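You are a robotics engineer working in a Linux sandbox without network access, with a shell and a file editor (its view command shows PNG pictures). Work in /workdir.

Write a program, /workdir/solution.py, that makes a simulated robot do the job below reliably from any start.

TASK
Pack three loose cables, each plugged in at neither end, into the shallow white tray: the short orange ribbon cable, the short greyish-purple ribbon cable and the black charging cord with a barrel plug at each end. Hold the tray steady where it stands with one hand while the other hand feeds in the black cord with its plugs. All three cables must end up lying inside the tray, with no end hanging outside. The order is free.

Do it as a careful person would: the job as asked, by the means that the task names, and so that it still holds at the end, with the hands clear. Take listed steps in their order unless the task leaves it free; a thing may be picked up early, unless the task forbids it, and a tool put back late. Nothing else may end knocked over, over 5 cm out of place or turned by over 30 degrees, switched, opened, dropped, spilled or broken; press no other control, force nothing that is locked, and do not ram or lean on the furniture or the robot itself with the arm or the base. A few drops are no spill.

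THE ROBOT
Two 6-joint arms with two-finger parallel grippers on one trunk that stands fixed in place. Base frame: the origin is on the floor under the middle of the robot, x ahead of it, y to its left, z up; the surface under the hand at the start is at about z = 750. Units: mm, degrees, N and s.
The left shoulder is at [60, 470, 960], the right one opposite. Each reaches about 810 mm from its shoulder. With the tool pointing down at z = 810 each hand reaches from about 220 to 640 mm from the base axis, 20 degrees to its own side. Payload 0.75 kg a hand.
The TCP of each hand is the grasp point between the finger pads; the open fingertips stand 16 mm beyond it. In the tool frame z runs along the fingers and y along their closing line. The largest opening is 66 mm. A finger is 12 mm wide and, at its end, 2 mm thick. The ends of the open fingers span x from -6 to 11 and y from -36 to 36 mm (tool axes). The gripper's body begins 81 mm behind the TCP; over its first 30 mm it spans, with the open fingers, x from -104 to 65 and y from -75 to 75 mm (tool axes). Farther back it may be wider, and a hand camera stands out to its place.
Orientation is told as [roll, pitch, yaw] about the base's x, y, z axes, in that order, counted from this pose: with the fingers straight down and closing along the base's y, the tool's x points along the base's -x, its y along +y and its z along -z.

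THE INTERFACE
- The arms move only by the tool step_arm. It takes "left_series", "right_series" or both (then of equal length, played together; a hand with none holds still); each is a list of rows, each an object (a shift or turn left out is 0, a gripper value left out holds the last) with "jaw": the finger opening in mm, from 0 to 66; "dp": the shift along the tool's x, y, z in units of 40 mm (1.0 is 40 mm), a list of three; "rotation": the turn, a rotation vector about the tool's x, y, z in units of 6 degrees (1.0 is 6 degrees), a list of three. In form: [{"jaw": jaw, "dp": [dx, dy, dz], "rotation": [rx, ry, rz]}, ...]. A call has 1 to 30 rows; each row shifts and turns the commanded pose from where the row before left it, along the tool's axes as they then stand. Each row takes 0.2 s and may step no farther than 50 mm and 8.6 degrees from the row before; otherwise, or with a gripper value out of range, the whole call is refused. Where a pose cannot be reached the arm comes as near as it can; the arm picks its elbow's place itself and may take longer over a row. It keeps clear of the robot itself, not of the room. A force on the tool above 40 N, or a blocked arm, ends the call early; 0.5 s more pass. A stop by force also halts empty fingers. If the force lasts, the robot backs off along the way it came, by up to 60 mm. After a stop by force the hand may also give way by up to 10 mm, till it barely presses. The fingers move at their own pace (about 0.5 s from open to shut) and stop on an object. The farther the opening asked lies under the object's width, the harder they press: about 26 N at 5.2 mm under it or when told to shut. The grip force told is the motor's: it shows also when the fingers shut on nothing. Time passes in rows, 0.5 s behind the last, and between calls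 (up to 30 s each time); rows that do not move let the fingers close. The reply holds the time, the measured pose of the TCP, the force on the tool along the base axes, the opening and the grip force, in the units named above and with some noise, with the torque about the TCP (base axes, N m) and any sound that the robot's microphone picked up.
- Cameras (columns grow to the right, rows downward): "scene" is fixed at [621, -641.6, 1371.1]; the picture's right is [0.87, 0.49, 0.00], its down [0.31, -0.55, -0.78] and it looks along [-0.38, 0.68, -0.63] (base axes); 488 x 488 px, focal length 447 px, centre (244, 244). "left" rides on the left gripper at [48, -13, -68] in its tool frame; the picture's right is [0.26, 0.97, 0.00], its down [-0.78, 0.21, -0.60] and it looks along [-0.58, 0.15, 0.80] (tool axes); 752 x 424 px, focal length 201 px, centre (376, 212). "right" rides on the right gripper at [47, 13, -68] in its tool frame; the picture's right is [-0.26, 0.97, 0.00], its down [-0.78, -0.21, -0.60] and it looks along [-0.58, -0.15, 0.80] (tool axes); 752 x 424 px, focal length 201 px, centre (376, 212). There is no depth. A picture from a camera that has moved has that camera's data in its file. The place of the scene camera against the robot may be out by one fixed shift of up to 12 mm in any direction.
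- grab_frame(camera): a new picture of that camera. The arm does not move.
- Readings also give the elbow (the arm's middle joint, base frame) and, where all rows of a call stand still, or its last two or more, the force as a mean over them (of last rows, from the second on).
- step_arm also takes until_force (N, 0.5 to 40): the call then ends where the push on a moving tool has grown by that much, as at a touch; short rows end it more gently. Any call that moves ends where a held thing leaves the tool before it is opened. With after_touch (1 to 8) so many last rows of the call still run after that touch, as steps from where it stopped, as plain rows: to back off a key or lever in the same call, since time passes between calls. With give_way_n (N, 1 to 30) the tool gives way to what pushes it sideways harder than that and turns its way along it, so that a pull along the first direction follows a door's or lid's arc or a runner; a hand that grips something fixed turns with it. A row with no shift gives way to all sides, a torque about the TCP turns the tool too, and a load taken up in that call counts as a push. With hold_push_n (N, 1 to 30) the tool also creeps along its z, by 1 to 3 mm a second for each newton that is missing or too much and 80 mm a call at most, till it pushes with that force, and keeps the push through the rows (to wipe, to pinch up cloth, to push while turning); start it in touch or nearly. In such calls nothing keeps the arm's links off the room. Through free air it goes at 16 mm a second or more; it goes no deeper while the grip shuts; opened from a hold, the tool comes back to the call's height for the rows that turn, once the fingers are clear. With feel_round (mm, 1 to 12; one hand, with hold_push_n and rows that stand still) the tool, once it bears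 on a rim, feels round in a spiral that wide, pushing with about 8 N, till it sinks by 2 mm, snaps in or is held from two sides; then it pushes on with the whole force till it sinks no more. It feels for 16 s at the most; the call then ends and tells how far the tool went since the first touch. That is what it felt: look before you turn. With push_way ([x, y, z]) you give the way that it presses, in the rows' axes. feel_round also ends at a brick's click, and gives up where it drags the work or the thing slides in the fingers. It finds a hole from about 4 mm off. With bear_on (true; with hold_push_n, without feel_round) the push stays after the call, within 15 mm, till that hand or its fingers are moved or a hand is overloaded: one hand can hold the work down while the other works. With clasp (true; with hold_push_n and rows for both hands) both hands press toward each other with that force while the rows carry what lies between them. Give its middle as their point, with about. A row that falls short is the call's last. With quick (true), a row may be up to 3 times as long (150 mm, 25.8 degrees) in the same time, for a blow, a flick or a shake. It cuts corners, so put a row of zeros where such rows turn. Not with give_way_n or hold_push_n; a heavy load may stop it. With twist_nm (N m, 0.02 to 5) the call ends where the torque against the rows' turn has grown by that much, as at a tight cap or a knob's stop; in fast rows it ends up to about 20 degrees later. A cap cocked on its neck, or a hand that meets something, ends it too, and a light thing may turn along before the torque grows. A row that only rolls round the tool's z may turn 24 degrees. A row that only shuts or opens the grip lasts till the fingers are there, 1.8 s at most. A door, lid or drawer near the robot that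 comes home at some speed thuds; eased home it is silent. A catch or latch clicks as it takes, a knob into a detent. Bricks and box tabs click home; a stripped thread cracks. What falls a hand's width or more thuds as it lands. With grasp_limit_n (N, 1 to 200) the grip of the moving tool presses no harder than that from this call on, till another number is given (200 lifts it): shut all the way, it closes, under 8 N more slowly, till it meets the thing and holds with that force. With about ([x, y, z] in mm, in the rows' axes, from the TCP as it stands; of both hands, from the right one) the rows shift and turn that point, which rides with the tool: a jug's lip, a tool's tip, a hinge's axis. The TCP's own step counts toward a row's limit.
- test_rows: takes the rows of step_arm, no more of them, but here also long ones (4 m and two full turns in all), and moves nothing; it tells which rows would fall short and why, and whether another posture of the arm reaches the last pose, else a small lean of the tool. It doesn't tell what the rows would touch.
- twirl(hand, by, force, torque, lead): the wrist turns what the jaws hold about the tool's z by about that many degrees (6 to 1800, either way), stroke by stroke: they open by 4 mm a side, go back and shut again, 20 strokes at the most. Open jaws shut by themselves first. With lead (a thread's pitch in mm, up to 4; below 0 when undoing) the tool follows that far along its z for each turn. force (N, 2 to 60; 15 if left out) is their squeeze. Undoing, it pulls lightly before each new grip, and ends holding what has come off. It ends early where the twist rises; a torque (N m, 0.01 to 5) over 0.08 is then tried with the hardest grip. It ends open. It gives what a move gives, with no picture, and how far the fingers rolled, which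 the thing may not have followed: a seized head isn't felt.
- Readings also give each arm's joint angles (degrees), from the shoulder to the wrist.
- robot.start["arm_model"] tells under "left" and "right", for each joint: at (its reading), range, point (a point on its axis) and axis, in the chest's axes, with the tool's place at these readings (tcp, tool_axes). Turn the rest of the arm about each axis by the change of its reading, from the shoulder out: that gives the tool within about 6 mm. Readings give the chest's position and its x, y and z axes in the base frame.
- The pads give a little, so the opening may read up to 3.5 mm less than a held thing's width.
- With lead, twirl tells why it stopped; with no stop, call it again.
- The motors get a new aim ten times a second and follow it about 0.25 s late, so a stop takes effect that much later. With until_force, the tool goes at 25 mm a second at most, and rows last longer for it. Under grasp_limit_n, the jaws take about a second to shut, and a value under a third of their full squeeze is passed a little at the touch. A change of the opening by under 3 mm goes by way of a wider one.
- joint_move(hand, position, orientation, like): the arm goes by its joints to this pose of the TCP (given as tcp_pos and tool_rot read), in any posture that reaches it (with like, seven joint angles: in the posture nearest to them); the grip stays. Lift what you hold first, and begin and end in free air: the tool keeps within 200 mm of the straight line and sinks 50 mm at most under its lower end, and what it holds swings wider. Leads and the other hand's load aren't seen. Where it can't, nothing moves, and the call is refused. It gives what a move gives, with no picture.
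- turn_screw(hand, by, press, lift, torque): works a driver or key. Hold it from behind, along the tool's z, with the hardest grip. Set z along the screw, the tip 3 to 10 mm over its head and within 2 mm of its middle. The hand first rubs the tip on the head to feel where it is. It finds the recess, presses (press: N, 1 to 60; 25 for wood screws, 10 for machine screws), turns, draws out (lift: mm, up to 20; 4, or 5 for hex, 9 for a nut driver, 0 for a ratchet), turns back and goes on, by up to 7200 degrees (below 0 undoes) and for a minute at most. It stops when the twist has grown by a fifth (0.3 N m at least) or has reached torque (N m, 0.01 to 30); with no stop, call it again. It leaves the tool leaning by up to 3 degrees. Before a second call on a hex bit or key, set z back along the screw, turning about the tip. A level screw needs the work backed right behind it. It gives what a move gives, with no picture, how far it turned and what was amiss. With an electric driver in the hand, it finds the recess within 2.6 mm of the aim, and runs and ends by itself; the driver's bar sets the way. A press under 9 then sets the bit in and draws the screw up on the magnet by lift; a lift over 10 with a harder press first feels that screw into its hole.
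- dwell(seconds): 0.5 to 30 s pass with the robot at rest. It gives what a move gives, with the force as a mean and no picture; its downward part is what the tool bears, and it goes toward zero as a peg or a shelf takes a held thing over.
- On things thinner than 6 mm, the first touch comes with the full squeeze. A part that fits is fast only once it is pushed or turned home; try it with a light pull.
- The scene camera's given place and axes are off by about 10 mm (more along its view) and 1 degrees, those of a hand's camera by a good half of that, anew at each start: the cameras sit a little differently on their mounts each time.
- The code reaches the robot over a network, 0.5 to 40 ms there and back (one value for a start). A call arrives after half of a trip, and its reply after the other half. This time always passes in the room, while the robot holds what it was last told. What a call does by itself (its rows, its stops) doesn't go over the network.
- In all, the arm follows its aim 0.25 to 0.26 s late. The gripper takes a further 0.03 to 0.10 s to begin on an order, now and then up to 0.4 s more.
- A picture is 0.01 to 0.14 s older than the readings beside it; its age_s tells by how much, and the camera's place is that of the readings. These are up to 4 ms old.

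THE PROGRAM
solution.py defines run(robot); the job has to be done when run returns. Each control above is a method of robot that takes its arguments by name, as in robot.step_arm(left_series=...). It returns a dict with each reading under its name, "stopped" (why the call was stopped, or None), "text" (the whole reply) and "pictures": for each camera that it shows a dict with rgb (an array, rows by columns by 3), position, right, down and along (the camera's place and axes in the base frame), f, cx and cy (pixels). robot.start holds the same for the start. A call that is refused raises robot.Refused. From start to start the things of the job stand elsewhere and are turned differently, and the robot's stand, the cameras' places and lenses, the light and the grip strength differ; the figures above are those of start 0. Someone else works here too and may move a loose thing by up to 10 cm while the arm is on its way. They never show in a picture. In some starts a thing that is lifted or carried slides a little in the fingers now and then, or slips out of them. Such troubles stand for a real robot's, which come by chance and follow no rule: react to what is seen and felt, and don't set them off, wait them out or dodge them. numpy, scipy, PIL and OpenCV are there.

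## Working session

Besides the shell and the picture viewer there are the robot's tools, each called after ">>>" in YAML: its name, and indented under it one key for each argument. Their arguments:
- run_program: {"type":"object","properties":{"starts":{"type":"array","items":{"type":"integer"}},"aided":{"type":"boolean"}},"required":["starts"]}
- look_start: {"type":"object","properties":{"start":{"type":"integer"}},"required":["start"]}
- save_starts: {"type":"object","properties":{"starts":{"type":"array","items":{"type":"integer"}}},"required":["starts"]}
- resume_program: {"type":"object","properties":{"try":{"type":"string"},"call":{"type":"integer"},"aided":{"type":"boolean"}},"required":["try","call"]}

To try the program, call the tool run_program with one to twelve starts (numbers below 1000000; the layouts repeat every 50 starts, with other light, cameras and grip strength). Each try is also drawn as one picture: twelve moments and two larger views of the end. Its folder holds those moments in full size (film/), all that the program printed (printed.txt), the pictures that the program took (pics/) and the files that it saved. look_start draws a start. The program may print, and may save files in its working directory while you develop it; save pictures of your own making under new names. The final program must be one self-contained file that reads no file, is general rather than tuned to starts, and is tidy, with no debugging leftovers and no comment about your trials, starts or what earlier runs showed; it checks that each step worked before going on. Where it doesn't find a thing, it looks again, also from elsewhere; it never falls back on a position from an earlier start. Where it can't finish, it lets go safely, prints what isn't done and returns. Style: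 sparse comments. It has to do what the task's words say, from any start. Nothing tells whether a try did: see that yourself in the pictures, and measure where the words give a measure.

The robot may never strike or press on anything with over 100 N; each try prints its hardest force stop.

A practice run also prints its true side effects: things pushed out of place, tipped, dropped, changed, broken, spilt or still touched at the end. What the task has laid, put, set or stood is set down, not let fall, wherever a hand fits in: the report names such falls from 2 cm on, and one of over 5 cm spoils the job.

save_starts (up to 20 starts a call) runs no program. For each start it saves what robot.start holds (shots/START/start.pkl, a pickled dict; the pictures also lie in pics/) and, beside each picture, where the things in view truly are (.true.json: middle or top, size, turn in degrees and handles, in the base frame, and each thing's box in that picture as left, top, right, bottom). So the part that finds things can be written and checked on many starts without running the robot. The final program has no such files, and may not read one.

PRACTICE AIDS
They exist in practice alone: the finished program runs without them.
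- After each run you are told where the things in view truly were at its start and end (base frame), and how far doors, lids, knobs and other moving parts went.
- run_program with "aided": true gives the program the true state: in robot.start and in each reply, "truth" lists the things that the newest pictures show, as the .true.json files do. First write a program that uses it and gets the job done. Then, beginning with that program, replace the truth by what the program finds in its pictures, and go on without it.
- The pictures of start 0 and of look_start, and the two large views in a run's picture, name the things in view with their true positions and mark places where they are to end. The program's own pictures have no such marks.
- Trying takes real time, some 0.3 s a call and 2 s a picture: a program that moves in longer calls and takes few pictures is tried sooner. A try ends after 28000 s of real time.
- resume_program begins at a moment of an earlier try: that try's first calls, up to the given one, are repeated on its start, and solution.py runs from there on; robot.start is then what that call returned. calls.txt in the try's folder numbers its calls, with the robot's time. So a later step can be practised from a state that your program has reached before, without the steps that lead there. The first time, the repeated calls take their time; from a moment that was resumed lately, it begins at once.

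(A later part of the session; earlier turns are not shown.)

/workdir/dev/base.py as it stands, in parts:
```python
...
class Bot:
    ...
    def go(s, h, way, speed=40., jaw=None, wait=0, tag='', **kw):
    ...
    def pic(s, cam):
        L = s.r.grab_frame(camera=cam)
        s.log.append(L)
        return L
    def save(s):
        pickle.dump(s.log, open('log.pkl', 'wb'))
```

```bash
cd /workdir; cat > dev/kin.py <<'EOF'
import numpy as np
from scipy.spatial.transform import Rotation as Rot
R0 = np.diag([-1.0, 1.0, -1.0])
def rpy(r, p, y): return Rot.from_euler('xyz', [r, p, y], degrees=True).as_matrix() @ R0
def to_rpy(R): return Rot.from_matrix(R @ R0).as_euler('xyz', degrees=True)
def rot(v): return Rot.from_rotvec(v).as_matrix()
def rotvec(R): return Rot.from_matrix(R).as_rotvec()
USE=[0,1,3,4,5,6]
class Chain:
    def __init__(s, start, h):
        m = start['arm_model'][h]
        s.at = np.radians(np.array(m['at'])[USE]); s.lim = np.radians(np.array(m['range'])[USE])
        c = np.array(start['chest position'])
        s.pt = np.array(m['point'])[USE] + c; s.ax = np.array(m['axis'])[USE]
        s.ax /= np.linalg.norm(s.ax, axis=1)[:, None]
        s.p = np.array(m['tcp']) + c; s.R = Rot.from_matrix(np.array(m['tool_axes']).T).as_matrix()
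    def fk(s, q):
        R = np.eye(3); t = np.zeros(3); A = []; P = []
        for Q, a, c in zip(rot(s.ax * (q - s.at)[:, None]), s.ax, s.pt):
            A.append(R @ a); P.append(R @ c + t)
            t = t + R @ (c - Q @ c); R = R @ Q
        p = R @ s.p + t; A = np.array(A)
        return p, R @ s.R, np.vstack([np.cross(A, p - np.array(P)).T, A.T])
    def ik(s, p, R, q):
        for i in range(30):
            a, A, J = s.fk(q)
            e = np.r_[p - a, rotvec(R @ A.T)]
            q = q + np.linalg.solve(J, e)
        return q
EOF
cat > dev/a2.py <<'EOF'
import pickle, sys; from kin import *
np.set_printoptions(precision=2, suppress=True, linewidth=200)
for run in ['004_start0','004_start2','004_start9']:
    D = pickle.load(open(f'../runs/{run}/log.pkl','rb'))
    for h in ['left','right']:
        C = Chain(D['start'], h); E=[];T=[];FK=[]
        qp=None
        for L in D['rec']:
            if L['hand']!=h: continue
            q = np.radians(np.array(L[h+'_joint angles'])[USE])
            p,R,J = C.fk(q)
            FK.append(np.r_[p-L[h+'_tcp_pos'], np.degrees(rotvec(R@rpy(*L[h+'_tool_rot']).T))])
            qc = C.ik(*L['cmd'], q)
            qm = C.ik(np.array(L[h+'_tcp_pos']), rpy(*L[h+'_tool_rot']), q)
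            tau = J.T@np.r_[np.array(L[h+'_force'])/1000, L[h+'_torque']]
            E.append(np.degrees(qc-qm)); T.append(tau)
            if run=='004_start0' and h=='left' and qp is not None: print(np.sign(q-qp).astype(int), E[-1], tau)
            qp=q
        E=np.array(E);T=np.array(T)
        print(run,h,'fk err',np.abs(FK).max(0))
        print('  e max',E.max(0),'min',E.min(0), 'med abs',np.median(np.abs(E),0))
        k=[np.polyfit(E[:,j],T[:,j],1) for j in range(6)]
        print('  k',np.array(k).T, 'res',np.array([np.std(T[:,j]-np.polyval(k[j],E[:,j])) for j in range(6)]))
EOF
cd dev; python3 a2.py
```

```text
[ 1  1 -1 -1  1 -1] [ 0.09  0.62 -0.7   0.18  0.22 -0.38] [ 0.35  2.1   6.23  0.06  3.16 -0.04]
[ 1  1 -1  1  1  1] [ 0.24  0.6  -0.98  0.22  0.59  0.26] [-0.25  4.26  7.71 -0.07  5.46 -0.04]
[-1 -1  1  1 -1 -1] [-0.22 -0.62  0.1   0.36 -0.1  -0.45] [ 0.04  0.04 -4.29  0.53 -1.9  -0.04]
[ 1  1 -1 -1  1  1] [-0.2   0.46 -0.58  0.36  0.37 -0.63] [-0.01  1.94  6.08  0.18  3.39  0.07]
[-1 -1  1  1 -1  1] [-0.4  -0.15 -0.27  0.13  0.27 -0.22] [ 0.08 -0.32 -5.06 -0.09 -3.61 -0.03]
[ 1  1 -1 -1 -1  1] [-0.25  0.29 -0.34  0.39  0.14 -0.63] [0.1  1.54 5.65 0.14 3.3  0.01]
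[-1  1 -1  1  1 -1] [-0.46  0.14  0.18  0.61  0.   -0.68] [ 1.6   2.43  6.57 -0.54  4.59 -0.01]
[ 1 -1  1 -1 -1 -1] [ 0.07 -1.12  0.62 -0.01 -0.4  -0.48] [-0.16 -0.21 -4.04  0.11 -2.41  0.09]
[-1 -1  1  1  1  1] [-0.1  -1.17 -0.15 -0.19  0.12  0.29] [ 0.27  3.17  2.53 -0.06 -0.18 -0.1 ]
[ 1  1 -1 -1  1  1] [ 0.05  0.47 -0.25 -0.04 -0.13 -0.08] [-0.13  1.26  4.62  0.12  3.04  0.02]
[-1 -1  1  1 -1 -1] [-0.63 -1.25  0.62  0.01  0.53 -0.42] [-0.8  -0.14 -4.67  0.57 -2.85 -0.01]
[ 1  1 -1 -1  1  1] [-0.01 -0.24  0.81  0.15 -0.29  0.27] [-0.69  2.93  6.76 -0.17  4.27 -0.04]
[-1 -1  1 -1 -1 -1] [-0.28 -0.62  0.16  0.23  0.1  -0.41] [ 0.13 -0.93 -2.33  0.15 -1.28  0.06]
[-1 -1  1  1  1  1] [-0.34 -0.99  0.13  0.05  0.56  0.23] [ 0.13 -0.16 -5.15 -0.09 -3.9  -0.11]
[ 0 -1  1  1 -1  1] [-0.   -0.81  0.45  0.27 -0.11 -0.03] [-1.18 -0.12 -4.6   0.13 -2.51 -0.07]
[ 1  1 -1 -1  1 -1] [ 0.17  0.6  -0.57 -0.35  0.21 -0.37] [0.12 1.85 5.06 0.11 3.06 0.03]
[-1 -1  1 -1 -1  1] [-0.09 -1.08  0.16 -0.24  0.24  0.02] [-0.22  0.16 -4.76 -0.01 -3.38 -0.  ]
[ 1  1 -1 -1  1 -1] [ 0.31  0.16  0.15  0.07 -0.01 -0.25] [-0.53  2.47  6.62 -0.27  4.17  0.04]
[ 1  1 -1  1 -1 -1] [ 0.17  0.05  0.42  0.33 -0.46 -0.24] [-0.14 -2.24 -2.59 -0.06 -0.93 -0.01]
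[ 1  1 -1 -1  1 -1] [-0.05 -0.43  0.94  0.17 -0.4  -0.52] [-0.59  2.89  6.71 -0.07  4.13  0.06]
[ 1 -1  1  0 -1  1] [ 0.13 -1.42  0.34  0.25 -0.2  -0.04] [-0.31  0.05 -5.03 -0.   -3.05  0.04]
004_start0 left fk err [0.81 0.78 0.83 0.11 0.1  0.13]
  e max [0.31 0.62 0.94 0.61 0.59 1.08] min [-0.63 -1.42 -0.98 -0.35 -0.46 -0.68] med abs [0.19 0.6  0.38 0.23 0.23 0.33]
  k [[-0.49  0.75 -3.93 -0.17 -0.25 -0.07]
 [-0.12  1.14  1.26  0.06  0.57 -0.02]] res [0.52 1.64 4.71 0.22 3.18 0.04]
004_start0 right fk err [0.53 0.64 0.53 0.12 0.1  0.15]
  e max [0.61 1.09 0.72 0.25 0.65 0.71] min [-0.55 -1.79 -1.43 -0.75 -0.6  -0.45] med abs [0.22 0.7  0.31 0.33 0.27 0.3 ]
  k [[-0.71  0.1  -5.44 -0.3   2.28 -0.04]
 [ 0.09  0.73 -0.16 -0.16  0.47  0.  ]] res [0.39 1.29 3.51 0.28 2.84 0.05]
004_start2 left fk err [0.56 0.35 0.74 0.11 0.1  0.11]
  e max [0.35 1.18 0.78 0.2  0.76 0.79] min [-0.41 -1.56 -0.8  -0.73 -0.38 -0.56] med abs [0.15 0.68 0.35 0.17 0.19 0.22]
  k [[-1.19  0.1  -6.6  -0.52  1.6  -0.05]
 [-0.    0.46 -0.86 -0.04  0.01  0.01]] res [0.44 1.33 3.31 0.17 2.82 0.03]
004_start2 right fk err [0.64 0.45 0.42 0.12 0.13 0.11]
  e max [0.37 0.95 1.06 0.35 0.48 0.7 ] min [-0.26 -1.7  -1.08 -0.75 -0.65 -0.52] med abs [0.17 0.79 0.37 0.25 0.24 0.23]
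  k [[-0.83  0.28 -5.74 -0.43  2.1  -0.06]
 [ 0.11  0.54  0.41 -0.14  0.69  0.  ]] res [0.39 1.22 2.8  0.25 2.51 0.05]
004_start9 left fk err [0.64 0.58 0.71 0.11 0.12 0.11]
  e max [0.3  1.2  0.72 0.22 0.54 0.57] min [-0.46 -1.7  -0.7  -0.39 -0.59 -0.53] med abs [0.14 0.7  0.18 0.18 0.13 0.28]
  k [[ -0.9    0.28 -10.5   -0.63   1.71  -0.1 ]
 [ -0.12   0.88   0.25  -0.04   0.41   0.01]] res [0.55 1.5  3.29 0.17 3.12 0.04]
004_start9 right fk err [0.51 0.63 0.62 0.12 0.11 0.12]
  e max [0.36 0.84 0.66 0.14 0.37 0.84] min [-0.4  -1.66 -0.6  -0.85 -1.04 -0.38] med abs [0.14 0.64 0.26 0.27 0.18 0.23]
  k [[-0.62  0.2  -9.56 -0.34  2.93 -0.1 ]
 [ 0.09  0.59  1.05 -0.14  0.79  0.02]] res [0.44 1.21 2.53 0.18 2.57 0.04]
```

```bash
cd /workdir/dev; cat > a3.py <<'EOF'
import pickle, sys, cv2; from kin import *
np.set_printoptions(precision=2, suppress=True, linewidth=200)
D = pickle.load(open(f'../runs/004_start0/log.pkl','rb'))
def ortho(c, x0=150,x1=600,y0=-200,y1=500,z=750,s=1):
    M=np.array([c['right'],c['down'],c['along']]); K=np.array([[c['f'],0,c['cx']-.5],[0,c['f'],c['cy']-.5],[0,0,1]])
    A=np.array([[0,-s,x1],[-s,0,y1],[0,0,z]],float); A[:,2]-=c['position']
    H=K@M@A
    return cv2.warpPerspective(c['rgb'][:,:,::-1],H,(int((y1-y0)/s),int((x1-x0)/s)),flags=cv2.INTER_LINEAR|cv2.WARP_INVERSE_MAP)
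rows=[]
for i in [0,1,2,3]:
    L=D['rec'][i]; c=L['pictures']['left']
    o=ortho(c)
    rows.append(np.hstack([np.pad(c['rgb'][:,:,::-1],((0,26),(0,0),(0,0))),o]))
    R=rpy(*L['left_tool_rot'])
    print(L['left_tcp_pos'],L['left_tool_rot'],R.T@(c['position']-L['left_tcp_pos']),R.T@c['right'],R.T@c['along'])
cv2.imwrite('../v/o.png',np.vstack(rows[:3]))
EOF
python3 a3.py
```

```text
[356.2, 283.1, 848.7] [-0.8, 0.1, 51.6] [ 46.98 -12.82 -67.85] [ 0.26  0.97 -0.  ] [-0.58  0.15  0.8 ]
[323.1, 129.8, 953.6] [0.1, -0.2, -28.2] [ 47.2  -12.15 -67.49] [ 0.26  0.97 -0.  ] [-0.58  0.15  0.8 ]
[358.9, 10.9, 941.1] [0.0, -0.3, -9.3] [ 46.75 -12.48 -67.95] [ 0.26  0.97 -0.  ] [-0.58  0.15  0.8 ]
[324.8, 236.4, 864.9] [-18.6, -10.8, -20.2] [ 46.69 -12.57 -67.9 ] [ 0.26  0.97 -0.  ] [-0.58  0.15  0.8 ]
```

View /workdir/v/o.png

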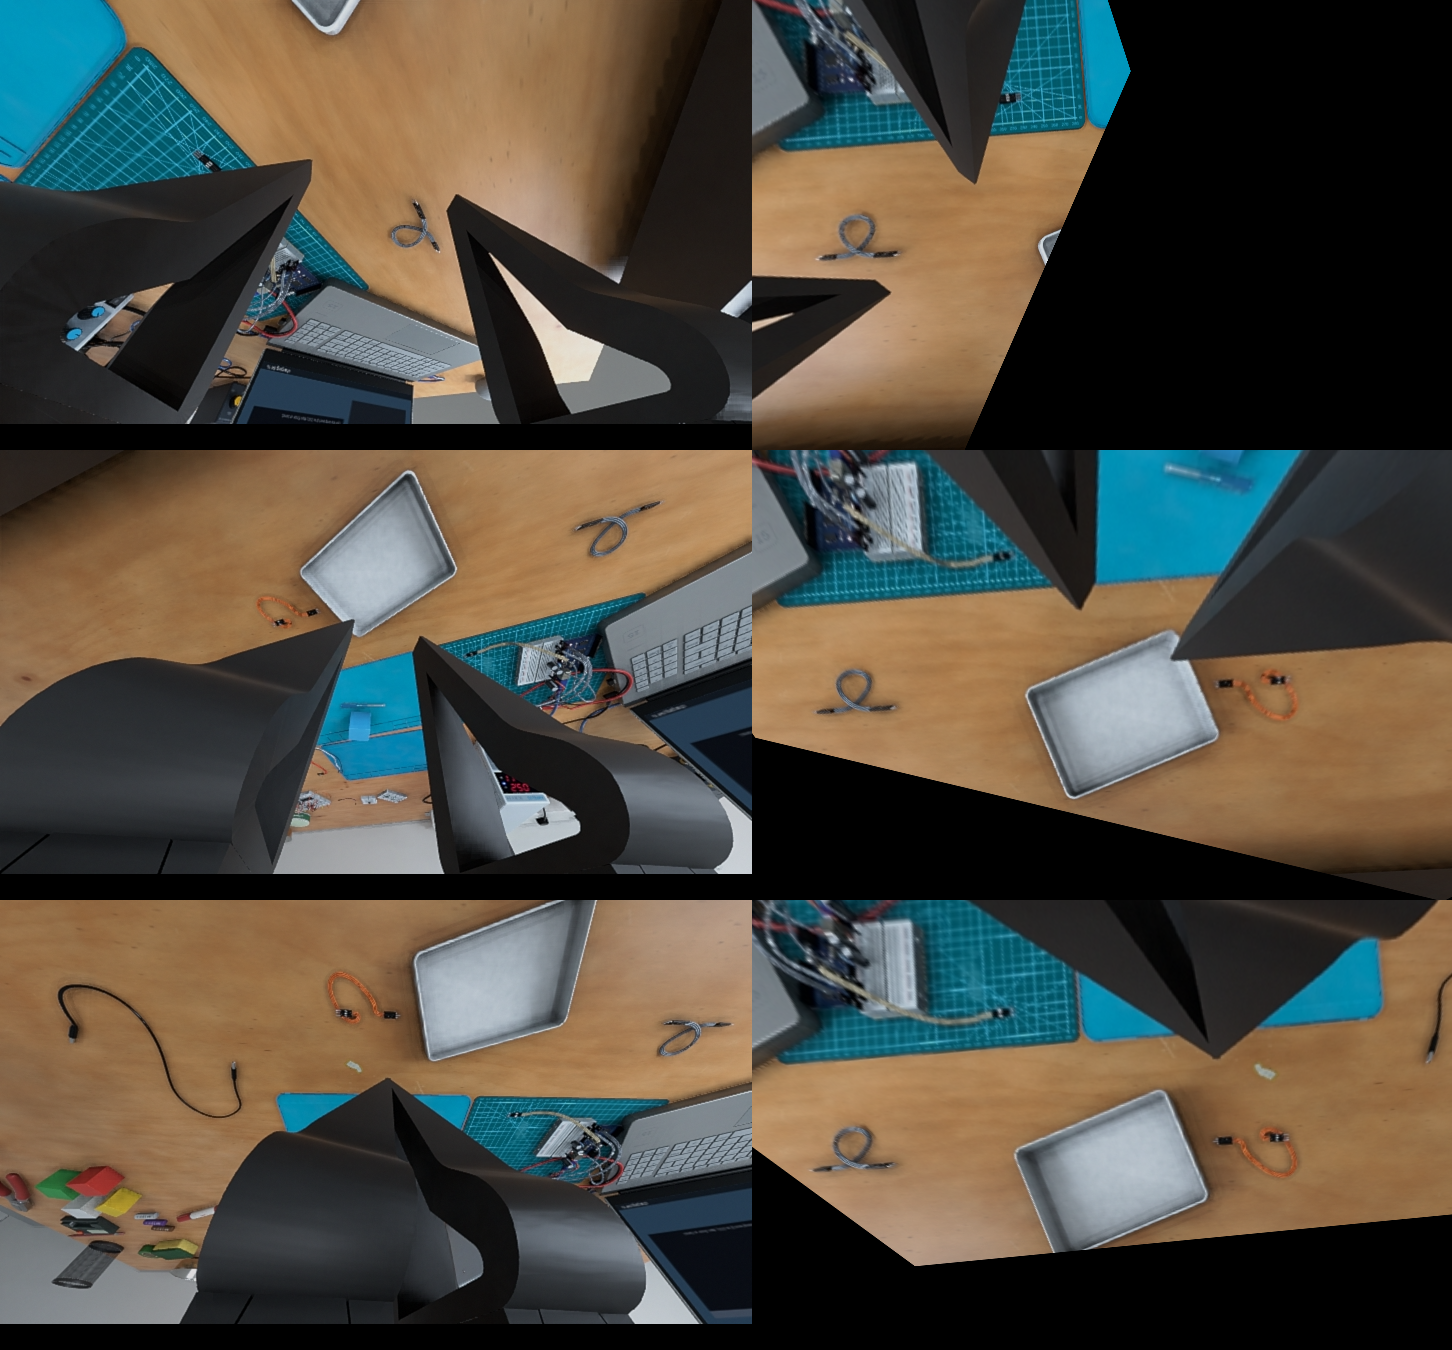

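```bash
cd /workdir/dev; cat > a4.py <<'EOF'
import pickle, sys, cv2, time; from kin import *
from scipy.optimize import least_squares
from scipy.sparse import lil_matrix
np.set_printoptions(precision=2, suppress=True, linewidth=200)
run=sys.argv[1]
D = pickle.load(open(f'../runs/{run}/log.pkl','rb'))
x0,x1,y0,y1=170,700,-500,600
def Hom(c,z=750,s=1):
    M=np.array([c['right'],c['down'],c['along']]); K=np.array([[c['f'],0,c['cx']-.5],[0,c['f'],c['cy']-.5],[0,0,1]])
    A=np.array([[0,-s,x1],[-s,0,y1],[0,0,z]],float); A[:,2]-=c['position']
    return K@M@A
sift=cv2.SIFT_create(nfeatures=2500,contrastThreshold=0.02)
F=[]
for L in D['rec']:
    h=L['hand']; c=L['pictures'][h]; H=Hom(c)
    sz=(y1-y0,x1-x0)
    w=lambda a: cv2.warpPerspective(a,H,sz,flags=cv2.INTER_LINEAR|cv2.WARP_INVERSE_MAP)
    rgb=c['rgb'].astype(np.float32)
    sat=(rgb.max(2)-rgb.min(2))/(rgb.max(2)+1)
    ok=((sat>0.25)&(rgb.max(2)>50)).astype(np.uint8); ok=cv2.erode(ok,np.ones((5,5)))
    ok[:2]=0;ok[-2:]=0;ok[:,:2]=0;ok[:,-2:]=0
    m=w(ok.astype(np.float32))>0.99
    vv,uu=np.mgrid[:sz[1],:sz[0]]
    dep=H[2,0]*uu+H[2,1]*vv+H[2,2]
    P=np.dstack([x1-vv,y1-uu,vv*0+750])-c['position']
    m&=(dep>20)&(np.linalg.norm(P,axis=2)<480)
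    g=np.log(w(rgb.mean(2))+5); mf=m.astype(np.float32)
    bl=lambda a,s: cv2.GaussianBlur(a*mf,(0,0),s)/(cv2.GaussianBlur(mf,(0,0),s)+1e-4)
    d=bl(g,1.2)-bl(g,8); d=d/np.sqrt(bl(d*d,14)+0.004**2)*mf
    im=np.clip(128+40*d,0,255).astype(np.uint8)
    k=sift.detect(im,cv2.erode(m.astype(np.uint8),np.ones((11,11))))
    seen={}
    for a in k: a.angle=0; seen[a.pt]=a
    k,des=sift.compute(im,list(seen.values()))
    pt=np.array([a.pt for a in k]); uv=np.c_[pt,np.ones(len(pt))]@H.T; uv=uv[:,:2]/uv[:,2:]
    F.append((pt,uv,des))
    if len(F)<3: cv2.imwrite(f'../v/f{len(F)}.png',im)
M=[]
for i in range(len(F)):
    row=[]
    for j in range(i):
        a,b=F[i],F[j]
        mask=(np.linalg.norm(a[0][:,None]-b[0][None],axis=2)<45).astype(np.uint8)
        mm=cv2.BFMatcher().knnMatch(a[2],b[2],2,mask=mask)
        g=np.array([(m[0].queryIdx,m[0].trainIdx) for m in mm if len(m)==2 and m[0].distance<0.7*m[1].distance])
        if len(g)<12: row.append(0);continue
        Hh,inl=cv2.findHomography(a[0][g[:,0]],b[0][g[:,1]],cv2.RANSAC,2.0)
        g=g[inl[:,0]>0]; row.append(len(g))
        if len(g)>=15:
            g=g[np.random.permutation(len(g))[:40]]
            M.append((i,j,a[1][g[:,0]],b[1][g[:,1]]))
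    if i%8==0: print(i,len(F[i][0]),row)
pickle.dump(M,open(f'../runs/{run}/M.pkl','wb'))
EOF
for r in 004_start0 004_start2 004_start9; do time python3 a4.py $r; done
```

```text
0 905 []
8 1071 [134, 109, 87, 101, 274, 253, 175, 258]
16 1275 [144, 53, 89, 51, 183, 185, 95, 171, 285, 181, 133, 123, 137, 419, 91, 109]
24 1207 [0, 120, 188, 88, 108, 0, 32, 266, 42, 43, 16, 111, 262, 88, 137, 53, 87, 0, 121, 180, 82, 16, 266, 295]
32 1243 [86, 158, 156, 105, 175, 99, 72, 223, 115, 99, 81, 77, 169, 145, 120, 40, 148, 106, 207, 205, 87, 35, 208, 115, 187, 347, 137, 170, 131, 228, 101, 84]
40 1447 [13, 39, 205, 15, 35, 30, 23, 146, 14, 16, 62, 96, 120, 82, 43, 44, 56, 13, 77, 137, 8, 8, 205, 364, 252, 94, 240, 266, 105, 108, 112, 198, 94, 179, 257, 165, 184, 198, 345, 61]
0 881 []
8 666 [131, 118, 120, 124, 176, 161, 119, 111]
16 957 [102, 68, 106, 91, 115, 125, 67, 206, 170, 106, 74, 93, 126, 318, 92, 69]
24 854 [0, 107, 216, 93, 110, 0, 42, 268, 11, 30, 14, 93, 175, 64, 119, 69, 77, 0, 174, 123, 79, 41, 168, 217]
32 756 [25, 120, 120, 108, 83, 38, 28, 129, 17, 29, 26, 32, 103, 45, 114, 40, 84, 29, 153, 133, 94, 18, 154, 110, 164, 233, 124, 110, 86, 146, 47, 64]
40 1113 [0, 55, 178, 39, 62, 39, 34, 123, 10, 30, 52, 83, 101, 38, 51, 76, 53, 29, 116, 141, 47, 13, 119, 194, 154, 110, 114, 131, 109, 76, 60, 99, 66, 101, 116, 86, 79, 165, 270, 99]
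0 869 []
8 1010 [149, 99, 53, 131, 190, 251, 102, 195]
16 1278 [214, 64, 90, 90, 175, 188, 112, 267, 234, 189, 73, 132, 104, 526, 125, 89]
24 1105 [0, 122, 214, 68, 92, 0, 40, 240, 33, 43, 0, 48, 155, 58, 96, 48, 72, 0, 94, 115, 59, 31, 171, 216]
32 989 [83, 113, 140, 62, 191, 110, 66, 217, 101, 93, 56, 43, 103, 126, 97, 12, 160, 122, 245, 113, 109, 39, 136, 105, 161, 318, 108, 68, 108, 173, 62, 128]
40 1263 [0, 37, 215, 10, 23, 9, 17, 107, 0, 12, 14, 17, 72, 35, 0, 24, 36, 0, 55, 95, 20, 9, 164, 266, 184, 95, 134, 114, 119, 53, 111, 129, 75, 146, 197, 127, 139, 190, 294, 0]
real	2m5.240s
user	2m1.562s
sys	0m14.687s

real	1m15.378s
user	1m20.342s
sys	0m3.080s

real	2m21.919s
user	1m51.490s
sys	0m8.693s
```

```bash
cd /workdir/dev; cat > a5.py <<'EOF'
import pickle, sys, cv2, time; from kin import *
np.set_printoptions(precision=1, suppress=True, linewidth=200)
run=sys.argv[1]
D = pickle.load(open(f'../runs/{run}/log.pkl','rb')); M=pickle.load(open(f'../runs/{run}/M.pkl','rb'))
C={h:Chain(D['start'],h) for h in ['left','right']}
rec=D['rec']; n=len(rec)
I=np.concatenate([[m[0]]*len(m[2]) for m in M]);Jx=np.concatenate([[m[1]]*len(m[2]) for m in M])
U=np.concatenate([m[2] for m in M]);V=np.concatenate([m[3] for m in M])
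sel=np.random.default_rng(0).permutation(len(I))[:9000]; I,Jx,U,V=I[sel],Jx[sel],U[sel],V[sel]
cams=[L['pictures'][L['hand']] for L in rec]
f=cams[0]['f']
ray=lambda U: np.c_[(U-[375.5,211.5])/f,np.ones(len(U))]
U,V=ray(U),ray(V)
P0=np.array([c['position'] for c in cams]); Rc=Rot.from_matrix(np.array([np.array([c['right'],c['down'],c['along']]).T for c in cams])).as_matrix()
Q=np.array([np.radians(np.array(L[L['hand']+'_joint angles'])[USE]) for L in rec])
hand=np.array([L['hand']=='right' for L in rec]).astype(int)
FK=[C[L['hand']].fk(q) for L,q in zip(rec,Q)]
TP=np.array([a[0] for a in FK]);TR=np.array([a[1] for a in FK]);JJ=np.array([a[2] for a in FK])
def hit(P,R,I,U,z=750):
    d=np.einsum('nij,nj->ni',R[I],U); t=(z-P[I,2])/d[:,2]
    return P[I]+d*t[:,None]
def resid(P,R):
    a=hit(P,R,I,U);b=hit(P,R,Jx,V)
    w=250/np.sqrt((np.sum((a-P[I])**2,1)+np.sum((b-P[Jx])**2,1))/2)
    return ((a-b)[:,:2]*w[:,None]).ravel()
def solve(model,sig,its=6):
    x=np.zeros(len(sig))
    for it in range(its):
        r=resid(*model(x)); Jm=np.array([(resid(*model(x+1e-3*e*sig))-r)/1e-3 for e in np.eye(len(x))]).T
        w=1/(1+(r/(max(0.7,2*np.median(np.abs(r)))))**2)/20
        x=x+sig*np.linalg.solve(Jm.T@(Jm*w[:,None])+np.eye(len(x)),-Jm.T@(r*w)-x/sig)
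    r=resid(*model(x)).reshape(-1,2); e=np.linalg.norm(r,axis=1)
    return x,np.percentile(e,[50,90])
rad=np.radians
def apply(dp,dr): # about tcp, base axes
    dR=rot(dr); return TP+dp+np.einsum('nij,nj->ni',dR,P0-TP), dR@Rc
def m_tool(x):
    x=x.reshape(2,6)[hand]
    return apply(np.einsum('nij,nj->ni',TR,x[:,:3]),np.einsum('nij,nj->ni',TR,rad(x[:,3:])))
def m_joint(x):
    x=x.reshape(2,12)[hand]
    t=np.einsum('nij,nj->ni',JJ,rad(x[:,6:]))
    return apply(np.einsum('nij,nj->ni',TR,x[:,:3])+t[:,:3],np.einsum('nij,nj->ni',TR,rad(x[:,3:6]))+t[:,3:])
print('none',np.percentile(np.linalg.norm(resid(P0,Rc).reshape(-1,2),axis=1),[50,90]))
x,e=solve(m_tool,np.tile([8,8,8,4,4,4.],2)); print('tool',e,'\n',x.reshape(2,6))
x,e=solve(m_joint,np.tile([5,5,5,.6,.6,.6,1,2,2,3,3,3.],2)); print('joint',e,'\n',x.reshape(2,12))
xj=x
Pj,Rj=m_joint(xj)
def m_free(x):
    x=x.reshape(n,6); return Pj+x[:,:3], rot(rad(x[:,3:]))@Rj
if len(sys.argv)>2:
    x,e=solve(m_free,np.tile([3,3,3,1,1,1.],n),3); print('free',e); x=x.reshape(n,6)
    print('resid pose std',x.std(0))
    P,R=m_free(x)
    pickle.dump((P,R),open(f'../runs/{run}/free.pkl','wb'))
    for i in range(n):
        dr=rotvec(R[i]@Rc[i].T); 
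        mount=TR[i]@xj.reshape(2,12)[hand[i],:3]
        dp=P[i]-(TP[i]+rot(dr)@(P0[i]-TP[i]))-mount
        if i%22<11: print(i,TP[i],np.degrees(Q[i]).round(),'dp',dp,'dr',np.degrees(dr),'dq',np.degrees(np.linalg.solve(JJ[i],np.r_[dp,dr])),'res',x[i])
EOF
time python3 a5.py 004_start0 1; python3 a5.py 004_start2;  python3 a5.py 004_start9
```

```text
none [ 9.3 20. ]
tool [2.6 7.2] 
 [[-0.1 -3.5  5.6 -0.3 -0.3  3.3]
 [-7.2  6.7  4.4  1.9 -0.9 -0.2]]
joint [0.7 1.6] 
 [[-0.7 -3.4  3.6 -0.3 -0.1  0.1  0.1  0.3 -0.3  0.  -0.1 -2.9]
 [-6.6  3.8  2.6  0.2 -0.2  0.   0.7  0.2 -0.1 -2.4 -0.1  1.1]]
free [0.6 1.4]
resid pose std [0.3 0.3 0.3 0.  0.1 0.1]
0 [356.3 282.9 848.8] [ 32.  12. 119.   0.  49.  83.] dp [ 0.8 -1.8 -0.6] dr [ 0.3  0.1 -3. ] dq [ 0.3  0.5 -0.5 -0.2  0.3 -2.6] res [-0.2 -0.3 -0.1  0.   0.   0. ]
1 [323.9 129.8 953.6] [52. 16. 89. -0. 75. 24.] dp [ 0.3 -2.2 -0.6] dr [ 0.2 -0.4 -3.1] dq [ 0.3  0.3 -0.4 -0.4 -0.  -2.6] res [ 0.  -0.4  0.   0.  -0.   0. ]
2 [359.   10.5 941.4] [57. 43. 47. -0. 90. 48.] dp [-0.1 -2.1 -1.3] dr [ 0.3 -0.2 -3.1] dq [ 0.2  0.6 -0.9 -0.3  0.4 -2.8] res [ 0.3 -0.5 -0.2  0.   0.   0. ]
3 [325.6 236.  865.3] [ 32.   4. 129.  28.  36. -10.] dp [ 0.8 -1.4 -0.3] dr [ 0.4 -1.4 -2.7] dq [ 0.4  0.2 -0.2 -0.6 -0.3 -2.3] res [-0.2  0.1 -0.1  0.   0.  -0. ]
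4 [307.2  79.5 940.8] [58. 23. 82. -0. 76. 10.] dp [-0.1 -2.  -1. ] dr [ 0.1 -0.4 -3.1] dq [ 0.3  0.3 -0.2 -0.4 -0.2 -2.7] res [-0.1 -0.2 -0.3  0.  -0.  -0. ]
5 [346.5 292.7 971.7] [ 32.  -2. 109.  -0.  73.  50.] dp [ 0.9 -1.6  0.3] dr [ 0.3 -0.1 -3. ] dq [ 0.3  0.3 -0.4 -0.3  0.2 -2.6] res [-0.2  0.   0.4 -0.   0.   0. ]
6 [354.9  83.2 846.7] [ 53.  34.  82.  -0.  64. 109.] dp [ 0.3 -2.2 -1. ] dr [ 0.4  0.3 -3. ] dq [ 0.1  0.7 -1.1  0.   0.8 -2.9] res [ 0.5 -0.6 -0.1  0.1  0.1  0. ]
7 [350.9  32.8 921.3] [50. 39. 59. 18. 85. 74.] dp [-0.2 -2.  -1.3] dr [-0.5 -0.5 -3. ] dq [ 0.2  0.6 -0.8 -0.2  0.4 -2.8] res [-0.2 -0.3 -0.3  0.  -0.  -0. ]
8 [286.2 157.6 888.8] [ 54.  14. 106.   0.  61. -26.] dp [ 0.4 -1.8 -0.4] dr [-0.2 -0.3 -3.1] dq [ 0.2  0.1 -0.1 -0.2 -0.4 -2.7] res [0.1 0.  0.2 0.  0.  0. ]
9 [367.9 255.2 906.4] [ 35.  10. 107.   0.  64. -17.] dp [ 0.7 -1.6 -0.2] dr [-0.  -0.4 -3. ] dq [ 0.3  0.1 -0.1 -0.3 -0.3 -2.6] res [-0.3  0.   0.3  0.   0.   0. ]
10 [397.  153.6 904.6] [43. 25. 85.  0. 70. 66.] dp [ 0.2 -2.3 -0.8] dr [ 0.4 -0.1 -3. ] dq [ 0.3  0.5 -0.7 -0.4  0.4 -2.6] res [-0.2 -0.7 -0.1  0.1  0.   0.1]
22 [ 331.  -219.   924.7] [ 43.   7. 108.   0.  65.  18.] dp [ 2.3 -1.5 -0.7] dr [-1.8 -1.6  0.5] dq [ 0.9  0.2 -0.1 -2.6 -0.1  1.5] res [ 0.2  0.2  0.4 -0.1  0.1 -0.1]
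23 [ 397.2 -191.6  952.2] [39. 17. 87.  0. 75.  1.] dp [ 2.2 -1.4 -1.2] dr [-1.8 -1.7  0.1] dq [ 0.8  0.1  0.1 -2.5 -0.3  1.4] res [ 0.3 -0.  -0.  -0.   0.1 -0.1]
24 [356.4 -61.9 983.1] [54. 30. 61.  0. 88.  1.] dp [ 2.6 -0.5 -1.1] dr [-1.3 -2.1 -0.5] dq [ 0.7  0.1  0.1 -2.5 -0.4  1.2] res [ 0.8 -0.1  0.2  0.1  0.1 -0.1]
25 [318.  -21.2 867.1] [ 64.  30.  87. -13.  50.  96.] dp [0.5 2.5 0.3] dr [-1.  -1.7  0.5] dq [ 0.8  0.5 -0.7 -2.5  0.6  1.4] res [ 0.6  1.   0.2 -0.1  0.1 -0.1]
26 [ 331.1 -127.2  912.2] [52. 21. 90.  0. 71. 30.] dp [ 2.2 -0.7 -1. ] dr [-1.5 -2.   0.3] dq [ 0.8  0.2 -0.1 -2.6 -0.1  1.4] res [ 0.3  0.2  0.2 -0.   0.1 -0.1]
27 [ 360.6 -249.9  929.4] [ 36.   8. 105.   0.  68.   1.] dp [ 2.1 -2.  -0.8] dr [-1.8 -1.6  0.5] dq [ 0.8  0.   0.1 -2.6 -0.4  1.4] res [-0.  -0.1  0.2  0.   0.  -0. ]
28 [ 341.4 -114.4  836.4] [52. 29. 92.  0. 59. -8.] dp [ 1.5 -0.  -0.8] dr [-1.2 -1.7  0.7] dq [ 0.8  0.2 -0.1 -2.5 -0.1  1.4] res [ 0.5  0.5  0.5 -0.1  0.2 -0.1]
29 [318.6 -93.3 872.1] [52. 30. 84.  9. 72. 44.] dp [ 1.2 -1.4 -2.2] dr [-1.8 -1.8  0.4] dq [ 0.8  0.2 -0.2 -2.6 -0.   1.5] res [ 0.2  0.2  0.2  0.   0.1 -0.1]
30 [ 391.3 -225.5  907.2] [36. 16. 98.  1. 67. 83.] dp [ 1.4 -1.5 -0.8] dr [-2.1 -1.2  0.5] dq [ 0.9  0.2 -0.2 -2.6  0.2  1.5] res [-0.2 -0.1  0.3 -0.   0.1 -0.1]
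31 [ 376.6 -152.1  835.6] [45. 28. 94.  0. 58. 28.] dp [ 0.8 -0.4 -1.3] dr [-1.6 -1.7  0.7] dq [ 0.9  0.2 -0.  -2.7 -0.2  1.7] res [-0.2  0.3 -0.1 -0.1  0.  -0.1]
32 [312.9 -40.6 904.2] [60. 32. 74.  0. 74. 87.] dp [ 1.5  0.4 -1.3] dr [-1.5 -2.   0.1] dq [ 0.9  0.5 -0.6 -2.6  0.3  1.5] res [ 0.1  0.7 -0.  -0.   0.  -0.1]
none [15.3 26.4]
tool [ 7.1 16.9] 
 [[ -0.7   7.8  -2.1   3.    0.5  -0.9]
 [-11.7   5.1  -8.9   1.1  -0.5   0.3]]
joint [0.7 1.5] 
 [[-1.   1.9  4.  -0.1  0.1  0.  -1.  -0.2  0.2  3.8 -1.1 -0.2]
 [-8.8 -0.2 -7.5  0.2 -0.2  0.   0.4 -0.1  0.3 -1.9 -0.4  0.7]]
none [ 9.8 21. ]
tool [ 5.7 14. ] 
 [[ 0.3 -5.5  7.4 -1.6 -0.3 -1.1]
 [-1.2 -2.   0.8 -2.5 -0.8  0.4]]
joint [0.7 1.6] 
 [[ 0.7 -0.9  5.8  0.5  0.5 -0.1  1.1  0.1  0.2 -3.9 -0.8  2.9]
 [-6.4  2.2 -0.2 -0.9  0.1  0.   0.2 -0.2  0.3  0.6 -1.9  0.7]]
real	0m8.878s
user	0m6.972s
sys	0m0.616s
```

```bash
cd /workdir
cat > dev/e3.py <<'EOF'
def run(robot):
    b = Bot(robot)
    R = rpy(0,0,-18)
    b.go('left', [([330,130,950], rpy(0,0,-80))])
    b.go('right', [([439,-182,820], R)], jaw=25)
    b.go('right', [([436,-185,770], R)], speed=15)
    b.go('right', [([436,-185,758], R)], speed=4, wait=1)
    b.pic('right')
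    b.go('right', [([436,-185,758], R)], jaw=0, wait=3)
    for z in (830,900,1000,1100,1170):
        b.go('right', [([350,-200,z], R)], speed=15, wait=2)
        b.pic('scene'); b.pic('left')
    b.pic('right')
    for z in (1120,1050,980,900,830,780):
        b.go('right', [([350,-200,z], R)], speed=10, wait=2)
        b.pic('scene'); b.pic('left')
    b.go('right', [([350,-200,765], R)], speed=10, wait=2)
    b.go('right', [([350,-200,765], R)], jaw=20, wait=2)
    b.go('right', [([330,-200,900], R)], wait=2)
    b.pic('scene'); b.pic('right')
    for L in b.log:
        if 'scene' in L['pictures']:
            print([(t['name'][:6],t['centre'],t.get('tilt'),t.get('corners'),t.get('top_z')) for t in L['truth'] if 'barrel' in t['name'] or 'spare' in t['name']] if isinstance(L['truth'],list) else L['truth'])
    b.save()
EOF
cat dev/base.py dev/e3.py > solution.py
```

```text
(no output)
```

>>> run_program:
  starts: [0]
  aided: true

```text
start 0: the program ran to its end; ended at 38 s after 45 calls; force stops 0; side effects: none; picture: runs/005_start0/film.png
truly, at the start (base frame, mm): rainbow jumper ribbon middle [347.0, -19.0, 753.0]; cube tray middle [331.0, 127.0, 760.0], turned -70.0 degrees; purple jumper ribbon middle [369.0, 387.0, 754.0]; barrel plug middle [439.0, -182.0, 753.0], turned 162.0 degrees; barrel plug middle [397.0, -354.0, 753.0], turned -45.0 degrees; rainbow ribbon connector middle [360.0, -29.0, 753.0], turned -91.0 degrees; white ribbon connector middle [496.0, 233.0, 753.0], turned -85.0 degrees; white jumper ribbon middle [498.0, 308.0, 771.0]; purple ribbon connector middle [353.0, 357.0, 754.0], turned -90.0 degrees; spare power lead middle [437.0, -263.0, 753.0]; rainbow ribbon plug middle [360.0, 23.0, 751.0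], turned -129.0 degrees; navy ribbon plug middle [503.0, 361.0, 768.0], turned -89.0 degrees; violet ribbon plug middle [510.0, 356.0, 768.0], turned -89.0 degrees; white ribbon plug middle [521.0, 359.0, 768.0], turned -89.0 degrees; purple ribbon plug middle [353.0, 413.0, 754.0], turned 180.0 degrees; wired breadboard middle [541.0, 338.0, 756.0], turned -89.0 degrees
truly, at the end (base frame, mm): rainbow jumper ribbon middle [347.0, -19.0, 753.0]; cube tray middle [331.0, 127.0, 760.0], turned -70.0 degrees; purple jumper ribbon middle [369.0, 387.0, 754.0]; barrel plug middle [352.0, -191.0, 755.0], turned -170.0 degrees; barrel plug middle [424.0, -184.0, 754.0], turned 43.0 degrees; spare power lead middle [402.0, -225.0, 758.0]; rainbow ribbon connector middle [360.0, -29.0, 753.0], turned -91.0 degrees; rainbow ribbon plug middle [360.0, 23.0, 751.0], turned -129.0 degrees; white ribbon connector middle [496.0, 233.0, 753.0], turned -85.0 degrees; white jumper ribbon middle [498.0, 308.0, 771.0]; mini screwdriver middle [560.0, 31.0, 756.0], turned -106.0 degrees; near silicone mat middle [568.0, 13.0, 752.0], turned -88.0 degrees; small blue cube middle [600.0, 11.0, 772.0], turned -113.0 degrees; wired breadboard middle [541.0, 338.0, 756.0], turned -89.0 degrees; four-way jumper plug middle [664.0, -239.0, 751.0], turned -90.0 degrees; green craft mat middle [572.0, 314.0, 751.0], turned -89.0 degrees
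, 1, None, None), ('barrel', [404.0, -360.0, 753.0], 43, None, None), ('spare ', [383.0, -275.0, 851.0], None, [[424.0, -230.0, 935.0], [366.0, -206.0, 975.0], [343.0, -339.0, 752.0], [391.0, -354.0, 753.0]], 975.0)]
[('barrel', [353.0, -201.0, 1082.0], 2, None, None), ('barrel', [414.0, -330.0, 760.0], 63, None, None), ('spare ', [397.0, -254.0, 927.0], None, [[408.0, -320.0, 769.0], [410.0, -216.0, 1057.0], [367.0, -206.0, 1082.0], [390.0, -308.0, 784.0]], 1082.0)]
[('barrel', [351.0, -203.0, 1160.0], 3, None, None), ('barrel', [398.0, -168.0, 794.0], 98, None, None), ('spare ', [396.0, -202.0, 991.0], None, [[407.0, -204.0, 1049.0], [396.0, -172.0, 808.0], [365.0, -208.0, 1160.0], [390.0, -213.0, 1153.0]], 1160.0)]
[('barrel', [355.0, -199.0, 1100.0], 2, None, None), ('barrel', [398.0, -196.0, 762.0], 106, None, None), ('spare ', [390.0, -223.0, 937.0], None, [[414.0, -214.0, 1017.0], [391.0, -204.0, 773.0], [370.0, -204.0, 1100.0], [367.0, -243.0, 857.0]], 1100.0)]
[('barrel', [356.0, -200.0, 1030.0], 2, None, None), ('barrel', [398.0, -196.0, 754.0], 110, None, None), ('spare ', [384.0, -235.0, 880.0], None, [[416.0, -217.0, 958.0], [370.0, -204.0, 1030.0], [349.0, -266.0, 787.0], [352.0, -271.0, 813.0]], 1030.0)]
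[('barrel', [355.0, -200.0, 971.0], 3, None, None), ('barrel', [400.0, -194.0, 754.0], 112, None, None), ('spare ', [389.0, -241.0, 848.0], None, [[431.0, -217.0, 907.0], [369.0, -205.0, 971.0], [344.0, -284.0, 787.0], [359.0, -285.0, 819.0]], 971.0)]
[('barrel', [355.0, -199.0, 894.0], 4, None, None), ('barrel', [402.0, -196.0, 754.0], 153, None, None), ('spare ', [397.0, -250.0, 798.0], None, [[434.0, -216.0, 832.0], [369.0, -204.0, 894.0], [363.0, -310.0, 754.0], [391.0, -312.0, 772.0]], 894.0)]
[('barrel', [355.0, -197.0, 823.0], 4, None, None), ('barrel', [410.0, -194.0, 754.0], 171, None, None), ('spare ', [400.0, -243.0, 770.0], None, [[450.0, -204.0, 779.0], [369.0, -201.0, 823.0], [359.0, -302.0, 753.0], [388.0, -306.0, 764.0]], 823.0)]
[('barrel', [354.0, -196.0, 775.0], 4, None, None), ('barrel', [415.0, -191.0, 754.0], 171, None, None), ('spare ', [400.0, -239.0, 761.0], None, [[463.0, -220.0, 754.0], [437.0, -193.0, 766.0], [349.0, -265.0, 755.0], [363.0, -300.0, 770.0]], 776.0)]
[('barrel', [352.0, -191.0, 755.0], 23, None, None), ('barrel', [424.0, -184.0, 754.0], 171, None, None), ('spare ', [402.0, -225.0, 758.0], None, [[460.0, -203.0, 752.0], [434.0, -173.0, 755.0], [354.0, -254.0, 753.0], [366.0, -289.0, 768.0]], 774.0)]
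```

```bash
cd /workdir; cat > dev/sheet.py <<'EOF'
import sys, glob, cv2, numpy as np
# sheet.py pattern out cols scale [x0 y0 x1 y1]
fs=sorted(sum([glob.glob(p) for p in sys.argv[1].split(',')],[])); cols=int(sys.argv[3]); sc=float(sys.argv[4])
ims=[]
for f in fs:
    im=cv2.imread(f)
    if len(sys.argv)>5:
        x0,y0,x1,y1=map(int,sys.argv[5:9]); im=im[y0:y1,x0:x1]
    im=cv2.resize(im,None,fx=sc,fy=sc,interpolation=cv2.INTER_CUBIC if sc>1 else cv2.INTER_AREA)
    cv2.putText(im,f.split('/')[-1][:-4],(3,14),0,0.5,(0,255,255),1); ims.append(im)
H=max(i.shape[0] for i in ims);W=max(i.shape[1] for i in ims)
ims=[np.pad(i,((0,H-i.shape[0]),(0,W-i.shape[1]),(0,0))) for i in ims]
while len(ims)%cols: ims.append(ims[0]*0)
cv2.imwrite(sys.argv[2],np.vstack([np.hstack(ims[i:i+cols]) for i in range(0,len(ims),cols)]))
EOF
python3 dev/sheet.py 'runs/005_start0/pics/*scene.png' v/s.png 5 1.0 100 40 400 450; head -8 runs/005_start0/printed.txt | cut -c1-200
```

```text
 2.4s t 2.6 left cmd [330. 130. 950.] [  0.   0. -80.] is [333.4, 130.3, 956.2] [0.5, -0.5, -79.4] F [3.3, -3.2, 7.2] w 65.9 0.1 None []
 1.5s t 4.3 right cmd [ 439. -182.  820.] [  0.   0. -18.] is [436.0, -181.6, 822.8] [0.0, 0.3, -17.8] F [-12.9, -9.6, 2.1] w 25.0 0.0 None []
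 1.2s t 5.6 right cmd [ 436. -185.  770.] [  0.   0. -18.] is [438.7, -179.9, 776.5] [0.6, -0.2, -18.1] F [2.3, 0.3, 4.3] w 25.0 0.2 None []
 1.5s t 6.9 right cmd [ 436. -185.  758.] [  0.   0. -18.] is [439.0, -180.2, 766.9] [0.7, -0.2, -18.1] F [-1.3, -1.7, 11.0] w 24.7 0.1 None []
 1.9s t 8.5 right cmd [ 436. -185.  758.] [  0.   0. -18.] is [439.2, -178.5, 766.6] [1.0, -0.3, -18.2] F [0.9, 1.6, 9.2] w 5.1 26.0 None []
 3.6s t 11.0 right cmd [ 350. -200.  830.] [  0.   0. -18.] is [351.9, -200.2, 823.4] [-0.7, 0.5, -18.2] F [10.8, 9.9, -6.2] w 5.1 26.3 None []
 3.4s t 12.9 right cmd [ 350. -200.  900.] [  0.   0. -18.] is [346.9, -203.0, 888.1] [-1.2, 0.9, -18.2] F [-0.4, -1.4, -9.9] w 5.1 26.0 None []
 3.8s t 15.3 right cmd [ 350. -200. 1000.] [  0.   0. -18.] is [348.8, -200.7, 988.2] [-1.3, 0.9, -18.2] F [0.8, 0.5, -9.4] w 5.1 26.2 None []
```

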